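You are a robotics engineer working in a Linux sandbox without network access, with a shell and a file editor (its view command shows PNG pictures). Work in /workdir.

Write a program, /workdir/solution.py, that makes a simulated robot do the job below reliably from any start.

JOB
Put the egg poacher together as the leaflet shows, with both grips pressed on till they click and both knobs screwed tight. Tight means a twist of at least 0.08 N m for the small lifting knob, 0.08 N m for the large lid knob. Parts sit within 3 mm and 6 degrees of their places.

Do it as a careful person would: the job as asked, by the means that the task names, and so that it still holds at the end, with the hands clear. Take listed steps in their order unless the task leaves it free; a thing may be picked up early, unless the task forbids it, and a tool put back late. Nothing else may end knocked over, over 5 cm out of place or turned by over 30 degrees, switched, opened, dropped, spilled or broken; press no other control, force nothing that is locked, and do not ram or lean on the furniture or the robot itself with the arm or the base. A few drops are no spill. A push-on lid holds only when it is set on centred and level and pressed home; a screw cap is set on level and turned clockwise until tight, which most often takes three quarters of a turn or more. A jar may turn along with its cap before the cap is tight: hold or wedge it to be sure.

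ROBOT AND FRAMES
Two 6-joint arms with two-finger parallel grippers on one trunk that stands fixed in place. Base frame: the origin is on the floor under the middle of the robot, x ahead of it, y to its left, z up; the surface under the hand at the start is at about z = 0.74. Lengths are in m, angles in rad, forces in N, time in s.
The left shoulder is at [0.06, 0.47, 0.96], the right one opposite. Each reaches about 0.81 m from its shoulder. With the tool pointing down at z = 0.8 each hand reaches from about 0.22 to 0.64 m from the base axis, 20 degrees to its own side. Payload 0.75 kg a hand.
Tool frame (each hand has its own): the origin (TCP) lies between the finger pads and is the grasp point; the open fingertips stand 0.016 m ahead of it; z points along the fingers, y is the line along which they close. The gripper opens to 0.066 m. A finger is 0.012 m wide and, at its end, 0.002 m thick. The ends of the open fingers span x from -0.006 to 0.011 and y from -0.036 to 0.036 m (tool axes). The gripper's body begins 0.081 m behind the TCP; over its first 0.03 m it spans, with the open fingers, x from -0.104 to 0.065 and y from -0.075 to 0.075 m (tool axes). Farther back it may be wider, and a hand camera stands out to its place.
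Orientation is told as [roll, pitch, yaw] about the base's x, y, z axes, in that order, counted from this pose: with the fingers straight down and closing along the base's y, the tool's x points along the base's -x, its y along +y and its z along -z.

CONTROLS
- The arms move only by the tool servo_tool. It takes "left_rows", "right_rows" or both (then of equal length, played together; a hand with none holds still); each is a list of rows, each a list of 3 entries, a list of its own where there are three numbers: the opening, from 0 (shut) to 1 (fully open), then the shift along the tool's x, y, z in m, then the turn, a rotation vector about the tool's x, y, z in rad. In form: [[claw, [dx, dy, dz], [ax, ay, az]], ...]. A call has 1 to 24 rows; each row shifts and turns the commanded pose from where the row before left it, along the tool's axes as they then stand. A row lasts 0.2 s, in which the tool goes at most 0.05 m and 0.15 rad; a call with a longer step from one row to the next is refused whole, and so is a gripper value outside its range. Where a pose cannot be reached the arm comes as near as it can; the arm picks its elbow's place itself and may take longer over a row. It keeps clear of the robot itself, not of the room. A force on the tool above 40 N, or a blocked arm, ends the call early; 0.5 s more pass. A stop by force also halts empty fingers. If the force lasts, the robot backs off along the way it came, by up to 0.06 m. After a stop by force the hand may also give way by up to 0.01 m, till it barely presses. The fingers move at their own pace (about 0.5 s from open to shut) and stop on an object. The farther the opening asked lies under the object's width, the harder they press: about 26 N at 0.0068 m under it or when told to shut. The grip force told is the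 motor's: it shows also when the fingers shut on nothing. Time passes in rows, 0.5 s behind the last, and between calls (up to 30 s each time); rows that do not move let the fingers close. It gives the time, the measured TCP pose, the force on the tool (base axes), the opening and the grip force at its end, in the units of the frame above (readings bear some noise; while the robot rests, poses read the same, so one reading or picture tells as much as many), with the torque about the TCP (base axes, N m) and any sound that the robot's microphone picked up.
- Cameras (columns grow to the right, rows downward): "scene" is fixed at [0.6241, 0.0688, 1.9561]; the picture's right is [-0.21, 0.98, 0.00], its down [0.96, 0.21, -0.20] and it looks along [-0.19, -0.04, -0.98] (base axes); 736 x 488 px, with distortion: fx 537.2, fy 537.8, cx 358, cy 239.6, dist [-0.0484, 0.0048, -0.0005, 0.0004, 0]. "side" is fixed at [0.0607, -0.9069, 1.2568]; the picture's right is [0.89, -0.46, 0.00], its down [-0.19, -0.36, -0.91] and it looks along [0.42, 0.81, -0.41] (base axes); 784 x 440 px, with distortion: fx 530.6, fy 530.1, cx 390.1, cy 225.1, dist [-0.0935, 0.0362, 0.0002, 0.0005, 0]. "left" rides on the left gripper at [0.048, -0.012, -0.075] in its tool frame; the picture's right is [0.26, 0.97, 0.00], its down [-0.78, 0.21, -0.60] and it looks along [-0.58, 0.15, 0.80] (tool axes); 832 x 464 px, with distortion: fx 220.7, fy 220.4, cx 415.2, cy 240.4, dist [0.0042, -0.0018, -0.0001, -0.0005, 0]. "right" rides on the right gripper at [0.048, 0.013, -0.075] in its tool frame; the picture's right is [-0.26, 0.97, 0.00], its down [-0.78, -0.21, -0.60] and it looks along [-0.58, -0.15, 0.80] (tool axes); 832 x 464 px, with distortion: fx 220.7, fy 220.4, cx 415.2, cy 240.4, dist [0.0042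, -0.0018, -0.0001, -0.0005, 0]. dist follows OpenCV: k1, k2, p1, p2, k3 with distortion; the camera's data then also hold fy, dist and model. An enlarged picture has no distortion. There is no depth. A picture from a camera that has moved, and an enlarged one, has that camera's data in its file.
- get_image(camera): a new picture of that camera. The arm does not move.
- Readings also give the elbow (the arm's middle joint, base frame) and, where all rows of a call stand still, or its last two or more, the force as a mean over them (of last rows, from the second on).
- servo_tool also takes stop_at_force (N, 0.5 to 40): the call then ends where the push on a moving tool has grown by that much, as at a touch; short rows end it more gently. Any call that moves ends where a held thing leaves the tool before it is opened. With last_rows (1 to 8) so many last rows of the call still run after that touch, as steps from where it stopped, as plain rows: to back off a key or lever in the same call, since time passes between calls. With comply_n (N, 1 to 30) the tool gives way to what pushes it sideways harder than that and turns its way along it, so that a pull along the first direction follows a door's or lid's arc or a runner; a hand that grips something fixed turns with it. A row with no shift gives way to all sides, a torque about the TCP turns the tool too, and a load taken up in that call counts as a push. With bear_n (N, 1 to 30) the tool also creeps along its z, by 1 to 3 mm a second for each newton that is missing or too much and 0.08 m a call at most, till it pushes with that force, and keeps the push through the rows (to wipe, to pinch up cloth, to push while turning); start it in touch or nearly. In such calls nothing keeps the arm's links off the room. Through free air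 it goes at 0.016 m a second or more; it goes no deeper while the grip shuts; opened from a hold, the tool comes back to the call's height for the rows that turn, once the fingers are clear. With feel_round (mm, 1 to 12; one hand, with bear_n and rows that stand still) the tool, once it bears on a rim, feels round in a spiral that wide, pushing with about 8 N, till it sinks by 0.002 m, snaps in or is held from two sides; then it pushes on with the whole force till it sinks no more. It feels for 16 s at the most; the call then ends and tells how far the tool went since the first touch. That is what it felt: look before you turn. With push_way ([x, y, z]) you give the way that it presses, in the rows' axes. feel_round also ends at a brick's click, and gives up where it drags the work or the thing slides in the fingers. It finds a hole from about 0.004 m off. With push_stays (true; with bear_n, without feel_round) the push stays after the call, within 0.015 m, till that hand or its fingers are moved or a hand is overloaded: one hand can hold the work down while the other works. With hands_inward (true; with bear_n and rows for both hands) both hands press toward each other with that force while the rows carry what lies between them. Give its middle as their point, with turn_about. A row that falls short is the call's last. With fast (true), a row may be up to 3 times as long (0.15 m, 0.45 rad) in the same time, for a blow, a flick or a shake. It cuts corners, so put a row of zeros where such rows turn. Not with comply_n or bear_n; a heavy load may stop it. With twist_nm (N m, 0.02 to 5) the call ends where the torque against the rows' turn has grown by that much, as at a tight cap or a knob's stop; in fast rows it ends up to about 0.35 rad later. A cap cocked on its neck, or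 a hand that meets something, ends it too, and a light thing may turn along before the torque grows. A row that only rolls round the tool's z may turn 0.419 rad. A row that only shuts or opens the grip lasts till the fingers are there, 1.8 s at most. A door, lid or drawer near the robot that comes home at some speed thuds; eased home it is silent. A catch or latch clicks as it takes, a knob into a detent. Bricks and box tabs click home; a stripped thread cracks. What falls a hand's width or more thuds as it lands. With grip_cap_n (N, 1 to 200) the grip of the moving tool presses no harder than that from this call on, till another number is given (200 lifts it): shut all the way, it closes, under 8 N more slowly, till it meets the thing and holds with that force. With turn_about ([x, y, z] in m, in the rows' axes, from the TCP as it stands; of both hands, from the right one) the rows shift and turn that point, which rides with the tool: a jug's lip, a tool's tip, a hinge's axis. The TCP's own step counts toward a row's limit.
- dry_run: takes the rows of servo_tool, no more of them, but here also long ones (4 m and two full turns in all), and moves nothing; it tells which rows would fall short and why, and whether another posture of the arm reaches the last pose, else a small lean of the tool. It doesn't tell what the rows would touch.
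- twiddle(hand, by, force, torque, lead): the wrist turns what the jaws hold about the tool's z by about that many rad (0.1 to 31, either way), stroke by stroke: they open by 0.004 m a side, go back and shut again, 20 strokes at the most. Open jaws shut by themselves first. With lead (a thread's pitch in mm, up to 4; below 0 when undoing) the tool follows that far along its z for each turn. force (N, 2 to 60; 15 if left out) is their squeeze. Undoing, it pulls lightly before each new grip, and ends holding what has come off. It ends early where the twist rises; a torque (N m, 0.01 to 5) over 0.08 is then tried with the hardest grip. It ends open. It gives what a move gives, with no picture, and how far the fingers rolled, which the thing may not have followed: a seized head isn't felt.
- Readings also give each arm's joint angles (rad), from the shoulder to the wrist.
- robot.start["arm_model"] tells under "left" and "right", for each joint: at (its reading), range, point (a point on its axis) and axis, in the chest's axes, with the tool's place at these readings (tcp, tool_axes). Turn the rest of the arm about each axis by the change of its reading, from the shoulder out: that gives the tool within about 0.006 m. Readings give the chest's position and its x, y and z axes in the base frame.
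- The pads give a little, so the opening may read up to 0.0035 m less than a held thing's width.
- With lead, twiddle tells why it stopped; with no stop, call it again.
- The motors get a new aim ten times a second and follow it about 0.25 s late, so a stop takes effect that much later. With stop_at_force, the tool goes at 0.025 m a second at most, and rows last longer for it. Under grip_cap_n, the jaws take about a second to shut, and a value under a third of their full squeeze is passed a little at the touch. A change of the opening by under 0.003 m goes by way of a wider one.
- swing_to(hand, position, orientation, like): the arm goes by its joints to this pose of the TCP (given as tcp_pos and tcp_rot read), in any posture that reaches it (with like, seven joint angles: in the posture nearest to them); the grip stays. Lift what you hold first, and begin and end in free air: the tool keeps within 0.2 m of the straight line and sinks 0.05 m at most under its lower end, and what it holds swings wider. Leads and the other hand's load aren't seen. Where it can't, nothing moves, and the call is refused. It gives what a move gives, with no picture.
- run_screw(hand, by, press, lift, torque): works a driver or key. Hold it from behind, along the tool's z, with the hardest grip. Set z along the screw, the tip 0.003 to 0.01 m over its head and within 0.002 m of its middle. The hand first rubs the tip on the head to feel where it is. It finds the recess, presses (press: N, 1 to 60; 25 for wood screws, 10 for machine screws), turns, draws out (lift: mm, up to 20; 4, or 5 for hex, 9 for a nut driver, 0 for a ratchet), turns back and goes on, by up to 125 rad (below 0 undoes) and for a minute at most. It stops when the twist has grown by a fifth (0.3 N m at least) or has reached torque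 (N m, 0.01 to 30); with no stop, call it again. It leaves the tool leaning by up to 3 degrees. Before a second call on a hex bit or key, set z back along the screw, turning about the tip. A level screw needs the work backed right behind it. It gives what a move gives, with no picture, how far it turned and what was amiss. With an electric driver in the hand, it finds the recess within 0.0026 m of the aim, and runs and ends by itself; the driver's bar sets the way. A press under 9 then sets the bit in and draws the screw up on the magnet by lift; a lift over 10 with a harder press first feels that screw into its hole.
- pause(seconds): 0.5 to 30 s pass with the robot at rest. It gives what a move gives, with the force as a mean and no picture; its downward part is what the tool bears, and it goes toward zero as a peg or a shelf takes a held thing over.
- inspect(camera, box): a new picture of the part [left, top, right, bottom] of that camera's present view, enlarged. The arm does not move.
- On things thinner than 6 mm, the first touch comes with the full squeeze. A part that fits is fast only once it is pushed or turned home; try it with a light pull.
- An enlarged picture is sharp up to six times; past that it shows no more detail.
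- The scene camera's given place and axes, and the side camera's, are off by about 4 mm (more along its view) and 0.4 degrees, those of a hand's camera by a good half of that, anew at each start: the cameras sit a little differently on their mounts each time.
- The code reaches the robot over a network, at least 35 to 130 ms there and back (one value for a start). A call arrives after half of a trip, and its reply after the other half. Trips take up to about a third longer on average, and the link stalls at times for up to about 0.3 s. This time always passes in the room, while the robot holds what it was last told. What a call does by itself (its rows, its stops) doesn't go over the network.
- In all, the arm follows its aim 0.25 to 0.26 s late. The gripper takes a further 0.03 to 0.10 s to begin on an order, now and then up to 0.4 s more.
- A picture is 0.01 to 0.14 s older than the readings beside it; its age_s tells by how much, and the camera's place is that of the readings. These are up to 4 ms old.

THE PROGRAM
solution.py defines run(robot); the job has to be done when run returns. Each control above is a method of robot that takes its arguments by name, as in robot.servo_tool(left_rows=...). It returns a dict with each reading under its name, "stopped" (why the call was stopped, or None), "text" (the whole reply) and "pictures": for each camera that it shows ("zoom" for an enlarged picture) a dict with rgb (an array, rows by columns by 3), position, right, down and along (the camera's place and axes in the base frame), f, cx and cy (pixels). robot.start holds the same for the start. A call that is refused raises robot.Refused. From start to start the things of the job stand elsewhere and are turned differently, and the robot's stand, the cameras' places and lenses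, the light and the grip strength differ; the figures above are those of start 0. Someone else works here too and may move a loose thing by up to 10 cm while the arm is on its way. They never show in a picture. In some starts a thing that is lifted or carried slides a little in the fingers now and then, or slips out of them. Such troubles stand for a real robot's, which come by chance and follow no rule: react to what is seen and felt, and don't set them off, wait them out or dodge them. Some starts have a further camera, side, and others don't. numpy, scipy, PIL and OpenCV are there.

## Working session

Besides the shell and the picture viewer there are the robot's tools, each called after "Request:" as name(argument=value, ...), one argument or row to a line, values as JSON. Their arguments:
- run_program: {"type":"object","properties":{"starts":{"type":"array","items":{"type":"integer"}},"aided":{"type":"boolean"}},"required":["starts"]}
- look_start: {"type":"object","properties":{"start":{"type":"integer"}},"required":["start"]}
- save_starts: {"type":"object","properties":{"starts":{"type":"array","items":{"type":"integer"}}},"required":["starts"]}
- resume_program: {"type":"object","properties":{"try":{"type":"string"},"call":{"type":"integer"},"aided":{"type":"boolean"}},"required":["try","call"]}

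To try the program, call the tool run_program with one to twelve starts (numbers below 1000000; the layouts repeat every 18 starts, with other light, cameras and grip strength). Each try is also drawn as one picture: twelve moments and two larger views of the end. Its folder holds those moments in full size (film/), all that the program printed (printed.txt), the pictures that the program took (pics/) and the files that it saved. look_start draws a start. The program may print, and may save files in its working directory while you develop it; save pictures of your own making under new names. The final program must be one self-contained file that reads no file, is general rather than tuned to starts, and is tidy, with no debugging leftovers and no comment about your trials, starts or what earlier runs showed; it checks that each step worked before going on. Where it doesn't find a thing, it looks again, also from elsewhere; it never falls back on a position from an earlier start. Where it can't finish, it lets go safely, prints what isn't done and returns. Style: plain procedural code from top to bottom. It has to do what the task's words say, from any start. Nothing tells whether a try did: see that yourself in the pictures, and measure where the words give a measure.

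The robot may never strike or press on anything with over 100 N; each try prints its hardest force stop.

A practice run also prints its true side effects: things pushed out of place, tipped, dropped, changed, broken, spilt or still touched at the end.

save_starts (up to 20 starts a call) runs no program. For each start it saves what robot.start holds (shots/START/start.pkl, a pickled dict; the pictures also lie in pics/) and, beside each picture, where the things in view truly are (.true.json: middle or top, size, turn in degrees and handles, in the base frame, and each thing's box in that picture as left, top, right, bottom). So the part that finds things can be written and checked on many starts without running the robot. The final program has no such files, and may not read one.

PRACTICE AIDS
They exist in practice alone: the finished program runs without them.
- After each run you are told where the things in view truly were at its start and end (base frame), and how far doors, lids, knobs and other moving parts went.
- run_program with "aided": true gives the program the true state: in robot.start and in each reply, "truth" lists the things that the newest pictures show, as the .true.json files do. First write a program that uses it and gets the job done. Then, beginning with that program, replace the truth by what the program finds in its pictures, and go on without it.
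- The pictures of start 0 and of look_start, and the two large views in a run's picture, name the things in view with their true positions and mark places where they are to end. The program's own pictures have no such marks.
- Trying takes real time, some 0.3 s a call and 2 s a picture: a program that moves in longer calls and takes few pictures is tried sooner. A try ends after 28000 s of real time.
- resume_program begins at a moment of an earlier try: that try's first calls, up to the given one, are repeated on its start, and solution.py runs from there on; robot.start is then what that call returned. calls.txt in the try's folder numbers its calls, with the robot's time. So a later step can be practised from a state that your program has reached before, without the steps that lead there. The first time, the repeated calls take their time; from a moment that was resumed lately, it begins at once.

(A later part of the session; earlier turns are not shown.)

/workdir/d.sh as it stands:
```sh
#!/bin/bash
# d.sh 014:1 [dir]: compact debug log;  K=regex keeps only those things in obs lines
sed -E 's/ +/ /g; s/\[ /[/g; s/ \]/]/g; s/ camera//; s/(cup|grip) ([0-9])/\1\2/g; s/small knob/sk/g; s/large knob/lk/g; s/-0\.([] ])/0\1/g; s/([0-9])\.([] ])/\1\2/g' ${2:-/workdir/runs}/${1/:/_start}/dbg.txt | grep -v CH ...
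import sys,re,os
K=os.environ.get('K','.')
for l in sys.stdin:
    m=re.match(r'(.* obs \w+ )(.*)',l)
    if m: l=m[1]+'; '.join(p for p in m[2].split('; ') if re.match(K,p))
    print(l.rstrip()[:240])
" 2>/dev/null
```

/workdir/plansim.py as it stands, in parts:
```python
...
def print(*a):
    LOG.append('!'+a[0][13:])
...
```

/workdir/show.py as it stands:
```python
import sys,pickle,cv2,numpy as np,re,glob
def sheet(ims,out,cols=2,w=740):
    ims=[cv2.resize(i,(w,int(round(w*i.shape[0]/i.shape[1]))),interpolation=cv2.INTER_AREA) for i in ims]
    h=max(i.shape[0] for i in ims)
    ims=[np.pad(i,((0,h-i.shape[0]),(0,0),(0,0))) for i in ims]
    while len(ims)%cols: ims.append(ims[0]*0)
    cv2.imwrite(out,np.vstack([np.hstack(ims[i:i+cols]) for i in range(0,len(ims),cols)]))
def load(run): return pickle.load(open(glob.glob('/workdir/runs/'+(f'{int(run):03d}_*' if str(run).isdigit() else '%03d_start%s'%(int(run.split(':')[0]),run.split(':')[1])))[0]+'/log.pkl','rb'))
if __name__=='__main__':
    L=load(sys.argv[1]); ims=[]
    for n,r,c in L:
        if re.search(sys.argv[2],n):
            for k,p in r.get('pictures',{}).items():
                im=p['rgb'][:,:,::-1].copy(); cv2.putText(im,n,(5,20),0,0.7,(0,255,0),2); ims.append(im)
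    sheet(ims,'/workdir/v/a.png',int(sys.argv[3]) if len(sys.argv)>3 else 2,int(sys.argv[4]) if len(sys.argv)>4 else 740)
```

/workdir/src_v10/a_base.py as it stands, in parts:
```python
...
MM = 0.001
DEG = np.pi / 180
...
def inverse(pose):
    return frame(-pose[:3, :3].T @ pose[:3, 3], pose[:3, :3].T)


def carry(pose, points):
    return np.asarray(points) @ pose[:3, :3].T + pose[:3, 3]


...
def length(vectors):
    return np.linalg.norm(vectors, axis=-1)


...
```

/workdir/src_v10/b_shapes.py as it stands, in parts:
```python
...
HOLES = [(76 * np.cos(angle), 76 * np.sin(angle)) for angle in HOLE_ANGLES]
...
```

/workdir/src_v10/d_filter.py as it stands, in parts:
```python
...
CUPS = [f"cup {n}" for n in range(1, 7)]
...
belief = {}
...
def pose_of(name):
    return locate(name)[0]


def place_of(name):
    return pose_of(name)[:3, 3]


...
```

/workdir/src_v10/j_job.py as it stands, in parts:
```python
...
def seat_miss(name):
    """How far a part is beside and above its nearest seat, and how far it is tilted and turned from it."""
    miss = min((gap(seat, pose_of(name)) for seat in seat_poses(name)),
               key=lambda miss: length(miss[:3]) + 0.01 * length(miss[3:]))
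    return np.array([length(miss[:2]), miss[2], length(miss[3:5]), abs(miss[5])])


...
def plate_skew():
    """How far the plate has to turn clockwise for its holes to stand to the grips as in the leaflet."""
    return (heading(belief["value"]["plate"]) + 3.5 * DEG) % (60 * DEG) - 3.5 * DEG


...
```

```bash
cd /workdir; K='lid|pan' ./d.sh 033:17 | sed -n '/STEP fit_lid/,/STEP fit_knob/p' | grep -vE "cand|other" | cut -c1-150 | head -70; cat > t18.py <<'E'
from dev import *
for f in sorted(glob.glob('runs/%s_*/ck_check_all.pkl'%sys.argv[1])):
    belief.update(pickle.load(open(f,'rb'))['belief'])
    P=inverse(pose_of('pan')); H=np.array(HOLES)
    d=[length(H-carry(P,place_of(c))[:2]/MM).min() for c in CUPS]
    print(f[5:-17],'plate %.1f skew %.1f lid %.1f'%(seat_miss('plate')[0]/MM,plate_skew()/DEG,seat_miss('lid')[0]/MM),'cup/plate %.1f'%max(seat_miss(c)[0]/MM for c in CUPS),'cup/pan %.1f'%max(d),'turn %.1f'%max(seat_miss(c)[3]/DEG for c in CUPS))
E
python3 t18.py '03[123]'
```

```text
[564 764s] STEP fit_lid
[564 764s] PLAN lid right cost 0.6 pitch 35
[566 769s] obs sceneZ lid 0.95/7 d[2.2 -0.6 -0.2 0.1 0.2 0]
[567 769s] obs right lid 0.91/4
[569 771s] obs sceneZ lid 0.96/6
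[570 771s] obs right lid 0.87/4
[573 775s] lift [0 0 20]
[575 776s] obs sceneZ lid 0.96/6 d[0 0.8 -0.5 0.2 -0.2 0]
[576 776s] obs right lid 0.82/3
[576 776s] inhand [0.03 -0.18 0.37 0.31 -0.26 0.3] 0.0216
[577 776s] >> servo_tool stopped in row 11 (right hand): the held thing left the tool; the commanded pose is now the measured one []
[577 779s] MISHAP stopped in row 11 (right hand): the held thing left the tool; the commanded pose is now the measured one
[583 787s] find lid 0.96 (array([518., -306., 752]), 0, 0, 0)
[586 787s] obs sceneZ pan 0.95/1; lid 1.00/0
[587 787s] obs sceneZ pan 0.95/2
[588 787s] obs sceneZ pan 0.93/1
[589 787s] obs sceneZ pan 0.92/2
[590 787s] obs sceneZ pan 0.94/1
[591 787s] obs sceneZ pan 0.95/1
[591 787s] PLAN lid right cost 0.6 pitch 35
[594 798s] obs sceneZ lid 0.97/7
[595 798s] obs right lid 0.89/4
[597 801s] obs sceneZ lid 0.96/6
[598 801s] obs right lid 0.88/4
[602 806s] lift [0 0 20]
[604 807s] obs sceneZ lid 0.97/6 d[-0.3 1 -0.7 0.1 -0.1 0]
[605 807s] obs right lid 0.80/3
[605 807s] inhand [-0.7 -0.23 0.77 0.08 -0.19 -0.1] 0.0209
[606 807s] >> servo_tool stopped in row 11 (right hand): the held thing left the tool; the commanded pose is now the measured one []
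[606 810s] MISHAP stopped in row 11 (right hand): the held thing left the tool; the commanded pose is now the measured one
[612 818s] find lid 0.97 (array([514., -293., 752]), 0, 0, 0)
[615 818s] obs sceneZ pan 0.95/1; lid 1.00/0
[616 818s] obs sceneZ pan 0.95/2
[617 818s] obs sceneZ pan 0.93/1; lid 1.00/0
[618 818s] obs sceneZ pan 0.92/2
[619 818s] obs sceneZ pan 0.94/1
[620 818s] obs sceneZ pan 0.95/1
[620 818s] PLAN lid right cost 0.6 pitch 35
[623 830s] obs sceneZ lid 0.96/7
[624 830s] obs right lid 0.88/4
[626 832s] obs sceneZ lid 0.98/6
[627 832s] obs right lid 0.87/4
[629 835s] lift [0 0 20]
[631 837s] obs sceneZ lid 0.98/6
[632 837s] obs right lid 0.80/3
[632 837s] inhand [0.97 -0.05 0.04 -0.04 -0.1 0.13] 0.0208
[634 842s] obs sceneZ pan 0.76/2; lid 0.95/5
[635 842s] obs right pan 0.83/1; lid 0.79/3
[637 844s] obs sceneZ pan 0.72/3; lid 0.95/5
[638 844s] obs right pan 0.71/1; lid 0.80/3
[641 848s] lined d [0.6 0.7 11.4 0.3 0.1 0.1] F [-0.3, 1.8, -2.8] [-0.02, 0.11, -0.04] w 0.0208
[642 850s] enter d [-0.5 -1.5 1.7 -0.2 0.5 0.3] F [-3.5, -3.8, -2.8] [0.07, -0.02, 0.01] w 0.0208
[643 851s] push3 d [0.5 -0.8 0.3 -0.1 -0.1 -0.1] F [2.7, 2.5, 3.9] [0.05, 0.29, 0.07] w 0.0208
[644 851s] obs sceneZ pan 0.82/1; lid 0.89/5
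[645 851s] obs right lid 0.78/3
[645 851s] seated d [0.4 -0.9 0.4 0.1 -0.1 -0.6] F [2.7, 2.5, 3.9] [0.05, 0.29, 0.07] w 0.0208
[648 855s] obs sceneZ pan 0.83/1; lid 0.81/6
[649 855s] obs right lid 0.77/4
[649 855s] MISS lid [0.88 0.48 0.16 0.55]
[649 855s] STEP fit_knob lk
031_start151263 plate 0.5 skew -0.4 lid 1.0 cup/plate 2.4 cup/pan 2.5 turn 0.7
031_start157792 plate 1.1 skew -0.2 lid 1.7 cup/plate 2.5 cup/pan 1.8 turn 1.3
031_start165508 plate 1.1 skew 0.1 lid 1.3 cup/plate 1.9 cup/pan 2.6 turn 1.0
031_start393266 plate 0.8 skew -0.2 lid 1.2 cup/plate 1.0 cup/pan 1.6 turn 0.8
031_start420995 plate 0.7 skew -0.4 lid 1.5 cup/plate 2.0 cup/pan 2.6 turn 8.3
031_start526542 plate 0.7 skew -0.5 lid 1.1 cup/plate 1.0 cup/pan 2.2 turn 1.9
031_start5786 plate 0.6 skew -0.4 lid 1.2 cup/plate 2.2 cup/pan 3.1 turn 1.0
031_start693247 plate 0.7 skew -0.3 lid 1.3 cup/plate 1.5 cup/pan 2.0 turn 0.8
031_start704845 plate 0.8 skew -0.5 lid 0.9 cup/plate 2.2 cup/pan 3.2 turn 1.0
031_start730175 plate 1.1 skew -0.0 lid 1.9 cup/plate 2.0 cup/pan 2.7 turn 1.9
031_start836619 plate 1.0 skew -1.0 lid 1.2 cup/plate 2.0 cup/pan 2.5 turn 1.6
032_start173670 plate 0.1 skew -0.1 lid 1.1 cup/plate 1.4 cup/pan 1.7 turn 0.7
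032_start197585 plate 0.5 skew -0.4 lid 1.8 cup/plate 1.9 cup/pan 2.9 turn 1.0
032_start313014 plate 1.1 skew -0.2 lid 1.2 cup/plate 2.2 cup/pan 3.1 turn 2.2
032_start357296 plate 1.4 skew -0.0 lid 1.8 cup/plate 1.9 cup/pan 2.2 turn 2.7
032_start400399 plate 0.5 skew -0.3 lid 1.2 cup/plate 2.1 cup/pan 2.2 turn 2.4
032_start491238 plate 1.0 skew 1.0 lid 1.4 cup/plate 1.5 cup/pan 3.4 turn 1.8
032_start713255 plate 1.1 skew -0.0 lid 1.4 cup/plate 1.6 cup/pan 2.2 turn 0.7
032_start730742 plate 0.5 skew -0.1 lid 1.3 cup/plate 1.2 cup/pan 1.5 turn 0.9
032_start78627 plate 1.3 skew -0.1 lid 1.7 cup/plate 1.7 cup/pan 3.1 turn 0.7
032_start79678 plate 1.4 skew -0.6 lid 1.5 cup/plate 2.1 cup/pan 3.4 turn 1.7
032_start801531 plate 0.4 skew -1.3 lid 1.0 cup/plate 1.3 cup/pan 2.3 turn 2.4
032_start966046 plate 1.1 skew 0.3 lid 1.2 cup/plate 1.3 cup/pan 2.2 turn 0.4
033_start1 plate 0.4 skew -0.3 lid 0.9 cup/plate 2.3 cup/pan 2.3 turn 1.5
033_start11 plate 1.5 skew -0.1 lid 0.6 cup/plate 1.8 cup/pan 2.3 turn 1.3
033_start12 plate 1.1 skew -0.2 lid 0.9 cup/plate 1.5 cup/pan 2.8 turn 0.5
033_start13 plate 1.4 skew -1.0 lid 2.0 cup/plate 2.0 cup/pan 2.8 turn 1.4
033_start15 plate 1.7 skew 0.0 lid 1.2 cup/plate 2.6 cup/pan 1.6 turn 2.1
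033_start17 plate 0.1 skew -0.4 lid 1.3 cup/plate 2.1 cup/pan 2.1 turn 0.6
033_start2 plate 1.1 skew -0.1 lid 1.6 cup/plate 1.6 cup/pan 2.4 turn 1.6
033_start3 plate 1.5 skew -0.6 lid 2.3 cup/plate 1.4 cup/pan 2.8 turn 1.7
033_start5 plate 1.2 skew -0.4 lid 1.3 cup/plate 1.5 cup/pan 2.4 turn 2.6
033_start6 plate 1.3 skew -0.8 lid 1.9 cup/plate 1.0 cup/pan 3.0 turn 0.7
033_start8 plate 0.1 skew -0.3 lid 1.0 cup/plate 1.3 cup/pan 1.5 turn 2.3
033_start9 plate 1.0 skew -0.5 lid 1.4 cup/plate 1.7 cup/pan 2.7 turn 0.7
```

```bash
cd /workdir && ls && wc -l src/*.py
```

```text
b.txt
ba.pkl
ba.py
cm.py
crop.py
d.sh
dev.py
devtail.py
e.py
e1.py
e2.py
e3.py
e4.py
e5.py
e6.py
e7.py
e8.py
e9.py
e_drop.py
e_drop2.py
e_tmp.py
ed.py
el.py
fb.py
fb.sh
final.py
fing.pkl
fing.py
gs.py
h1.py
h2.py
h3.py
hk.py
kin.py
mk.sh
mkfinal.py
mont.py
pics
pics.py
plansim.py
raw.py
replay.py
rg.sh
runs
shots
show.py
solution.py
src
src_v1
src_v10
src_v2
src_v3
src_v4
src_v5
src_v6
src_v7
src_v8
src_v9
start0
t1.py
t10.py
t11.py
t12.py
t13.py
t14.py
t15.py
t16.py
t17.py
t18.py
t2.py
t3.py
t4.py
t4b.py
t4c.py
t5.py
t6.py
t7.py
t8.py
t9.py
tr.sh
tri.py
v
xlib.py
   108 src/a_base.py
   178 src/b_shapes.py
    54 src/c_arm.py
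   192 src/d_filter.py
   307 src/e_vision.py
   194 src/f_motion.py
   323 src/g_plan.py
   249 src/h_find.py
   242 src/i_hands.py
   404 src/j_job.py
  2251 total
```

```bash
cd /workdir && cat src/j_job.py
```

```text
# ---------------------------------------------------------------- the job

# For each kind of part: what it sits on, how far out and how high (mm), in which directions and turned by how much.
SEATS = {"grip": ("pan", 150, 50.7, (0, 180), (0, 180)),
         "plate": ("pan", 0, 47.1, range(0, 360, 15), (0,)),
         "small knob": ("plate", 0, 15.2, range(0, 360, 15), (0,)),
         "cup": ("plate", 76, -24.4, range(30, 360, 60), (0,)),
         "lid": ("pan", 0, 56.5, range(0, 360, 15), (0,)),
         "large knob": ("lid", 0, 60.8, range(0, 360, 15), (0,))}

# The cups are set this far inward in their holes, so that the lid clears their tabs.
CUP_INSET = 0.9 * MM
THREAD_LENGTH = 6 * MM
TIGHT_TWIST = 0.16
ATTEMPTS = 10


def free_seats(name):
    """The part's base, and the poses in its frame where the part may sit."""
    base, out, height, ways, spins = SEATS[KIND[name]]
    seats = [frame(axes=turn_z(way * DEG)) @ frame([out * MM, 0, height * MM], turn_z(spin * DEG))
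             for way in ways for spin in spins]
    taken = [belief["value"][other] for other in known()
             if other != name and KIND[other] == KIND[name] and mounted(other)]
    return base, [seat for seat in seats if all(length(seat[:3, 3] - pose[:3, 3]) > 0.02 for pose in taken)]


def seat_poses(name):
    base, seats = free_seats(name)
    return [level(pose_of(base)) @ seat for seat in seats]


def mounted(name):
    return belief["holder"][name] == SEATS[KIND[name]][0]


def seat_miss(name):
    """How far a part is beside and above its nearest seat, and how far it is tilted and turned from it."""
    miss = min((gap(seat, pose_of(name)) for seat in seat_poses(name)),
               key=lambda miss: length(miss[:3]) + 0.01 * length(miss[3:]))
    return np.array([length(miss[:2]), miss[2], length(miss[3:5]), abs(miss[5])])


def sits_within(name, limits):
    """Whether each number of a part's seat_miss is within its limit (mm, mm, degrees, degrees)."""
    return np.all(np.abs(seat_miss(name)) <= np.multiply(limits, [MM, MM, DEG, DEG]))


def fetch_pan():
    """Slides the pan nearer by its rim if it stands too far from one of the arms."""
    cost, hand, hold, shift = plan_slide()
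    if cost > 2 * EASY:
        return
    dbg("SLIDE", hand, "cost %.1f" % cost, shift / MM, hold[:3, 3] / MM)
    park(OTHER[hand])
    travel(hand, backed(pose_of("pan") @ hold, 0.04), opening=0.025)
    expect(glance(hand, "pan"), "pan")
    settle(hand, pose_of("pan") @ hold, 2 * MM)
    before = pose_of(hand)
    go(hand, shifted(before, shift), 0.005, opening=0)
    belief["value"]["pan"] = shifted(pose_of("pan"), (place_of(hand) - before[:3, 3]) * [1, 1, 0])
    doubt("pan", 3 * LOOSE)
    play(hand, [], opening=0.025)
    withdraw(hand)
    expect(glance(hand, "pan"), "pan")


def set_on(name, limits=None, biases=0):
    """Takes a part to a seat, by way of the board if need be, and checks that it sits within the limits."""
    fetch_pan()
    cost, hand, hold, index = plan_move(name, seat_poses(name), biases)
    if cost > 2 * EASY:
        put_on_board(name, seat_poses(name))
        stand_upright(name)
        cost, hand, hold, index = plan_move(name, seat_poses(name), biases)
    if cost > USABLE:
        raise Mishap(f"no hand can bring the {name} to its place")
    dbg("PLAN", name, hand, "cost %.1f pitch %.0f" % (cost, np.arctan2(-hold[2, 0], -hold[2, 2]) / DEG))
    base, seats = free_seats(name)
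    deliver(hand, name, hold, base, seats[index] @ frame([-CUP_INSET * (name in CUPS), 0, 0]))
    fit = fit_of(name, *glance(hand, base), unseen=1)
    dbg("MISS", name, seat_miss(name) / UN[1:5], drive["heard"])
    if limits and (fit < MISFIT or not sits_within(name, limits)):
        hand_over(name, None, HANDLED)
        if fit < 0.6:
            forget(name)
        raise Mishap(f"the {name} does not sit in its place")


def get_bearings():
    """Finds the parts, and learns from a few views how each arm is bent."""
    survey("board", *LARGE)
    for hand in HANDS:
        for place, yaw in (((0.32, 0.22, 1.06), 0), ((0.4, 0.3, 0.93), 0.6), ((0.42, 0.2, 0.92), -2.0)):
            travel(hand, tool_pose(np.array(place) * [1, SIDE[hand], 1], yaw * SIDE[hand]), opening=FULL_OPENING)
            glance(hand)
        park(hand)


def find_slot(name):
    """Settles in which face a grip has its slot, from a look at both sides and the width that the fingers felt."""
    faces = []
    for side in (-1, 1):
        cost, hand, pose = plan_view(name, UP + 0.7 * side * np.cross(pose_of(name)[:3, 1], UP))
        dbg("VIEW", name, hand, "cost %.1f" % cost, pose[:3, 3])
        if cost < EASY:
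            park(OTHER[hand])
            travel(hand, pose, opening=FULL_OPENING)
            examine(hand, name)
            faces += slot_faces(close_up(hand, name, pose_of(name)), name)
    dbg("FACES", [(f.round(1).tolist(), round(float(c), 2)) for f, c in faces])
    pose, felt = pose_of(name), belief["felt"].get(name, 0) / MM

    def likelihood(roll):
        slot = -(pose[:3, :3] @ turn([0, roll, 0]))[:, 2]
        seen = sum(2.5 * clear - 0.4 for out, clear in faces if out @ slot > 0.7)
        fits_width = abs(felt - (25 if abs(slot[2]) > 0.7 else 21)) < 2
        return seen + fits_width - 0.1 * slot[2] + 0.25 * np.cos(2 * roll)

    pose = turned_about_middle("grip", pose, max(np.radians([0, 90, 180, 270]), key=likelihood) * pose[:3, 1])
    if abs(pose[:3, 2] @ pose_of(name)[:3, 2]) < 0.5:
        doubt(name, NUDGED)
    belief["value"][name] = pose @ frame(axes=turn_z(np.pi * (pose[2, 0] < -0.7)))


def stand_upright(name):
    """Finds a part if it is missing, and rights it if it has fallen over."""
    if name not in known():
        survey(name)
    for _ in range(6):
        if name in GRIPS and belief["holder"][name] is None:
            find_slot(name)
        if not posture(name):
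            return
        put_on_board(name)
    raise Mishap(f"the {name} does not stay upright")


def fit_grip(name):
    """Presses a grip on, unless it is seen to sit fast on the pan already."""
    if not mounted(name):
        stand_upright(name)
        if sits_within(name, (3, 3, 6, 6)):
            hand_over(name, "pan", np.zeros(6))
        else:
            set_on(name)


def fit_cover(name):
    """Lays the plate or the lid into the pan."""
    if not mounted(name):
        stand_upright(name)
        set_on(name, (4, 2.5, 2.2, 180))


def sweep(name, plan, start, end, centre, shift=0):
    """The track on which the hand of a plan swings round a knob from one yaw to another, shifting as it goes."""
    hand, pitch, _, _ = plan
    return [joints_for(hand, frame(centre + share * shift) @ hold_pose(name, start + share * (end - start), pitch))
            for share in np.linspace(0, 1, int(abs(end - start) / 0.135) + 3)[1:]]


def stroke(name, plan, shift, push, **options):
    """Grips a mounted knob, turns it clockwise and brings the open hand back; tells whether the twist stopped it."""
    hand, pitch, first, last = plan
    centre = place_of(name)
    settle(hand, frame(centre) @ hold_pose(name, first, pitch), 2.5 * MM)
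    before = pose_of(hand)
    reply = follow(hand, sweep(name, plan, first, last, centre, shift), push, opening=0, **options)
    turned, gripped = -gap(before, pose_of(hand))[5], holds(hand, name)
    centre[:2] = (pose_of(hand) @ inverse(hold_pose(name, 0, pitch)))[:2, 3]
    follow(hand, sweep(name, plan, first - turned, first, centre), opening=width_of(name) + 14 * MM)
    dbg("stroke %.0f of %.0f" % (turned / DEG, (first - last) / DEG), reply[hand + "_force"], reply[hand + "_ft_torque"], reply[hand + "_grip_width"])
    return gripped and bool(reply["stopped"])


def reach_knob(name):
    """Brings the open hand that turns this knob best around it, and returns the plan for its strokes."""
    plan = hand, pitch, first, _ = plan_strokes(name)
    dbg("STROKES", hand, np.array(plan[1:]) / DEG)
    park(OTHER[hand])
    travel(hand, frame(place_of(name) + 0.03 * UP) @ hold_pose(name, first, pitch), place_of(name)[2] + 0.08,
           opening=width_of(name) + 14 * MM)
    expect(glance(hand, "pan"), "pan")
    settle(hand, frame(place_of(name) + 0.018 * UP) @ hold_pose(name, first, pitch), 4 * MM)
    return plan


def rescue_knob(name):
    """Takes the plate out again if the knob has fallen through it, and the knob out of the pan."""
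    def under_plate():
        floor = relief(standing(name), 1)[cells(middle_of(name))]
        return in_pan(name) and not belief["holder"][name] and floor < place_of("plate")[2]

    if mounted("plate") and (name not in known() or under_plate()):
        if name in known():
            forget(name)
        put_on_board("plate", seat_poses("plate"))
    stand_upright(name)
    if in_pan(name) and not belief["holder"][name] and not mounted("plate"):
        put_on_board(name, seat_poses("plate"))
        stand_upright(name)
    fit_cover("plate")


def fit_knob(name):
    base, _, height, _, _ = SEATS[name]
    if not mounted(name):
        if base == "plate":
            rescue_knob(name)
        stand_upright(name)
        set_on(name, (3, 8.5, 8, 180))
        believe(name, frame((height * MM + np.clip(seat_miss(name)[1], 0, THREAD_LENGTH)) * UP),
                [0.1 * MM, 0.1 * MM, MM, 0.1 * DEG, 0.1 * DEG, 0], base)
    plan = reach_knob(name)
    hand, anchor, stops = plan[0], place_of("pan"), 0
    for _ in range(40):
        home = seat_miss(name)[1] < 0.8 * MM
        shift = np.clip((anchor - place_of(name)) * [1, 1, 0], -2.5 * MM, 2.5 * MM)
        stops += stroke(name, plan, shift, 2 + 2 * home, **{"twist_nm": TIGHT_TWIST} if home else {})
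        jostled(base)
        doubt(name, [0, 0, 0.4 * MM, 0, 0, 0])
        doubt(base, [0, 0, 0, 0, 0, 15 * DEG * home])
        views = glance(hand, base)
        expect(views, "pan")
        if fit_of(name, *views, unseen=1) < 0.3:
            forget(name)
            raise Mishap(f"the {name} came off its stud")
        dbg("gap %.2f" % (seat_miss(name)[1] / MM), "base", seat_miss(base) / UN[1:5], "pan", (place_of("pan") - anchor) / MM)
        if stops == 2:
            return withdraw(hand)
    raise Mishap(f"the {name} does not get tight")


def swing_cover(knob, plan, angle):
    """Lifts the plate or the lid a little by its knob, turns it clockwise and sets it down in the pan's middle."""
    name, (hand, pitch, first, last), deeper = SEATS[knob][0], plan, 2 * MM * UP
    start = (first + last + angle) / 2
    seat = frame(SEATS[name][2] * MM * UP, turn_z(heading(belief["value"][name]) - angle))

    def tool(height):
        return shifted(level(pose_of("pan")) @ seat, height * MM * UP) @ inverse(belief["value"][name])

    yaw = heading(pose_of(hand) @ inverse(hold_pose(knob, 0, pitch)))
    follow(hand, sweep(knob, plan, start + wrapped(yaw - start), start, place_of(knob)))
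    settle(hand, frame(place_of(knob) - deeper) @ hold_pose(knob, start, pitch), 1.5 * MM)
    hand_over(name, hand, HANDLED)
    try:
        lifted = shifted(pose_of(hand), 7 * MM * UP)
        go(hand, shifted(lifted, 3 * MM * UP), 0.003, opening=0)
        settle(hand, lifted, 2 * MM)
        inward = (place_of("pan") - place_of(name)) * [1, 1, 0]
        follow(hand, sweep(knob, plan, start, start - angle, place_of(knob) - deeper, inward))
        jostled("pan")
        doubt_turn(name, angle / 5)
        check_load(hand, name, "pan")
        rep("swung0", hand, name, level(pose_of("pan")) @ seat)
        settle(hand, tool(4), 1.1 * MM, place_of(name))
        rep("swung", hand, name, level(pose_of("pan")) @ seat)
        go(hand, tool(0), 0.001, place_of(name), push=3)
    finally:
        hand_over(name, "pan", HANDLED)
    play(hand, [], opening=width_of(knob) + 14 * MM)
    expect(glance(hand, name), name)


def turn_cover(knob, angle):
    """Turns the plate or the lid clockwise by its knob, and leaves it in the middle of the pan."""
    name = SEATS[knob][0]
    plan = hand, _, first, last = reach_knob(knob)
    for count in range(8):
        if angle < 2.5 * DEG and seat_miss(name)[0] < (1.3 + count / 5) * MM:
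            break
        before = heading(belief["value"][name])
        swing_cover(knob, plan, np.clip(angle, 0, first - last + 6 * DEG))
        angle += wrapped(heading(belief["value"][name]) - before) * (name == "plate")
        dbg(name, "left %.1f" % (angle / DEG), seat_miss(name) / UN[1:5])
    withdraw(hand)
    glance(hand, name)


def plate_skew():
    """How far the plate has to turn clockwise for its holes to stand to the grips as in the leaflet."""
    return (heading(belief["value"]["plate"]) + 3.5 * DEG) % (60 * DEG) - 3.5 * DEG


def askew_cups(strict):
    limits = (2.6, 2, 3, 3.5) if strict else (2.9, 2.7, 5, 5.3)
    return [name for name in CUPS if not (mounted(name) and sits_within(name, limits))]


def out_of_reach(name):
    """Whether the plate has to turn for a hand to take this cup off it, or for that hand to reach a free hole."""
    cost, hand, _, _ = plan_rest(name)
    holds = [choice for choice in hold_choices(name) if hand in (choice[0], None)]
    return mounted(name) and cost > 2 * EASY or hold_costs(name, holds, seat_poses(name), 4 * MM).min() > EASY


def fit_cups():
    """Fills the holes that the hands reach, and turns the plate on for the others, until all sits true."""
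    for count in range(24):
        skew, loose = plate_skew(), [name for hand in HANDS for name in held_by(hand)] or askew_cups(count < 14)
        if (skew > 2.5 * DEG or seat_miss("plate")[0] > 2.2 * MM) and not any(map(held_by, HANDS)):
            turn_cover("small knob", skew)
            continue
        if not loose:
            return
        for name in loose:
            stand_upright(name)
            if in_pan(name) and not belief["holder"][name]:
                hand_over(name, "plate", LOOSE)
        loose = [name for name in loose if mounted(name) and seat_miss(name)[1] > 4 * MM] or loose
        # The far holes come first, since the near ones stay within reach when the plate turns.
        biases = {name: [-10 * seat[0, 3] for seat in seat_poses(name)] for name in loose}
        plans = {name: plan_move(name, seat_poses(name), biases[name]) for name in loose}
        name = min(loose, key=lambda name: plans[name][0] + 1.5 * (plans[name][1] == "right"))
        dbg("CUPS", "; ".join("%s %.1f %s" % (n, p[0], p[1]) for n, p in plans.items()), "|", "; ".join("%s" % np.round(seat_miss(n) / UN[1:5], 1) for n in CUPS if mounted(n)))
        stuck = count == 0 and name in belief["lost"]
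        if plans[name][0] > 2 * EASY and belief["holder"][name] not in HANDS and (stuck or out_of_reach(name)):
            turn_cover("small knob", skew + 60 * DEG)
        else:
            set_on(name, (4, 3, 5, 20), biases[name])
    raise Mishap("the cups do not sit true")


def fit_lid():
    """Puts the lid on. If that went wrong before, the lid is put aside and the cups are looked at and set right."""
    stand_upright("lid")
    if not mounted("lid") and ("lid" in belief["lost"] or in_pan("lid") or askew_cups(False)):
        if belief["holder"]["lid"] or in_pan("lid"):
            put_on_board("lid", seat_poses("lid"))
        for name in known(CUPS):
            shot = close_up("scene", name, pose_of(name))
            doubt(name, LOOSE)
            try_turned(shot, name)
            if fit_of(name, observe(shot, nearby(place_of(name))), unseen=1) < POOR_FIT:
                forget(name)
        fit_cups()
    fit_cover("lid")


def check_all():
    """Centres the lid if need be, and looks from above whether all parts sit in their places."""
    if seat_miss("lid")[0] > 2.5 * MM:
        turn_cover("large knob", 0)
    for hand in HANDS:
        park(hand)
    expect([observe(close_up("scene", "pan", pose_of("pan")), THINGS[1:])], "pan", *GRIPS, "lid", "large knob")
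    for name in THINGS[2:]:
        if not sits_within(name, (3, 3, 6, 180)):
            raise Mishap(f"the {name} is out of its place")


STEPS = [("finding the parts", get_bearings),
         ("pressing on the first grip", fit_grip, "grip 1"),
         ("pressing on the second grip", fit_grip, "grip 2"),
         ("laying in the cup plate", fit_cover, "plate"),
         ("screwing on the lifting knob", fit_knob, "small knob"),
         ("setting in the cups", fit_cups),
         ("putting on the lid", fit_lid),
         ("screwing on the lid knob", fit_knob, "large knob"),
         ("the last check", check_all)]


def persist(step, *names):
    """Does a step; after a mishap it looks at everything anew and tries again, as long as it is getting on."""
    failures = collections.Counter()
    while True:
        try:
            if failures:
                recover()
            return step(*names)
        except Mishap as mishap:
            dbg("MISHAP", mishap)
            failures[len(riders("pan"))] += 4 if "blocked" in str(mishap) else 1
            if max(failures.values()) >= ATTEMPTS:
                raise
            print(f"Trying again: {mishap}.")


def clear_hands():
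    for hand in HANDS:
        try:
            for name in held_by(hand):
                put_on_board(name)
            if drive[hand]["opening"] == 0:
                play(hand, [], opening=grip_width(hand) + 0.01)
            park(hand)
        except Mishap as mishap:
            print(f"The {hand} hand is not clear: {mishap}.")


def run(robot):
    start_belief(robot.start)
    start_drive(robot)
    for index, (_, step, *names) in enumerate(STEPS):
        try:
            persist(step, *names)
        except (Mishap, robot.Refused) as trouble:
            print(f"Stopped: {trouble}. Not done: {', '.join(entry[0] for entry in STEPS[index:])}.")
            break
    else:
        print("The poacher is put together.")
    clear_hands()
```

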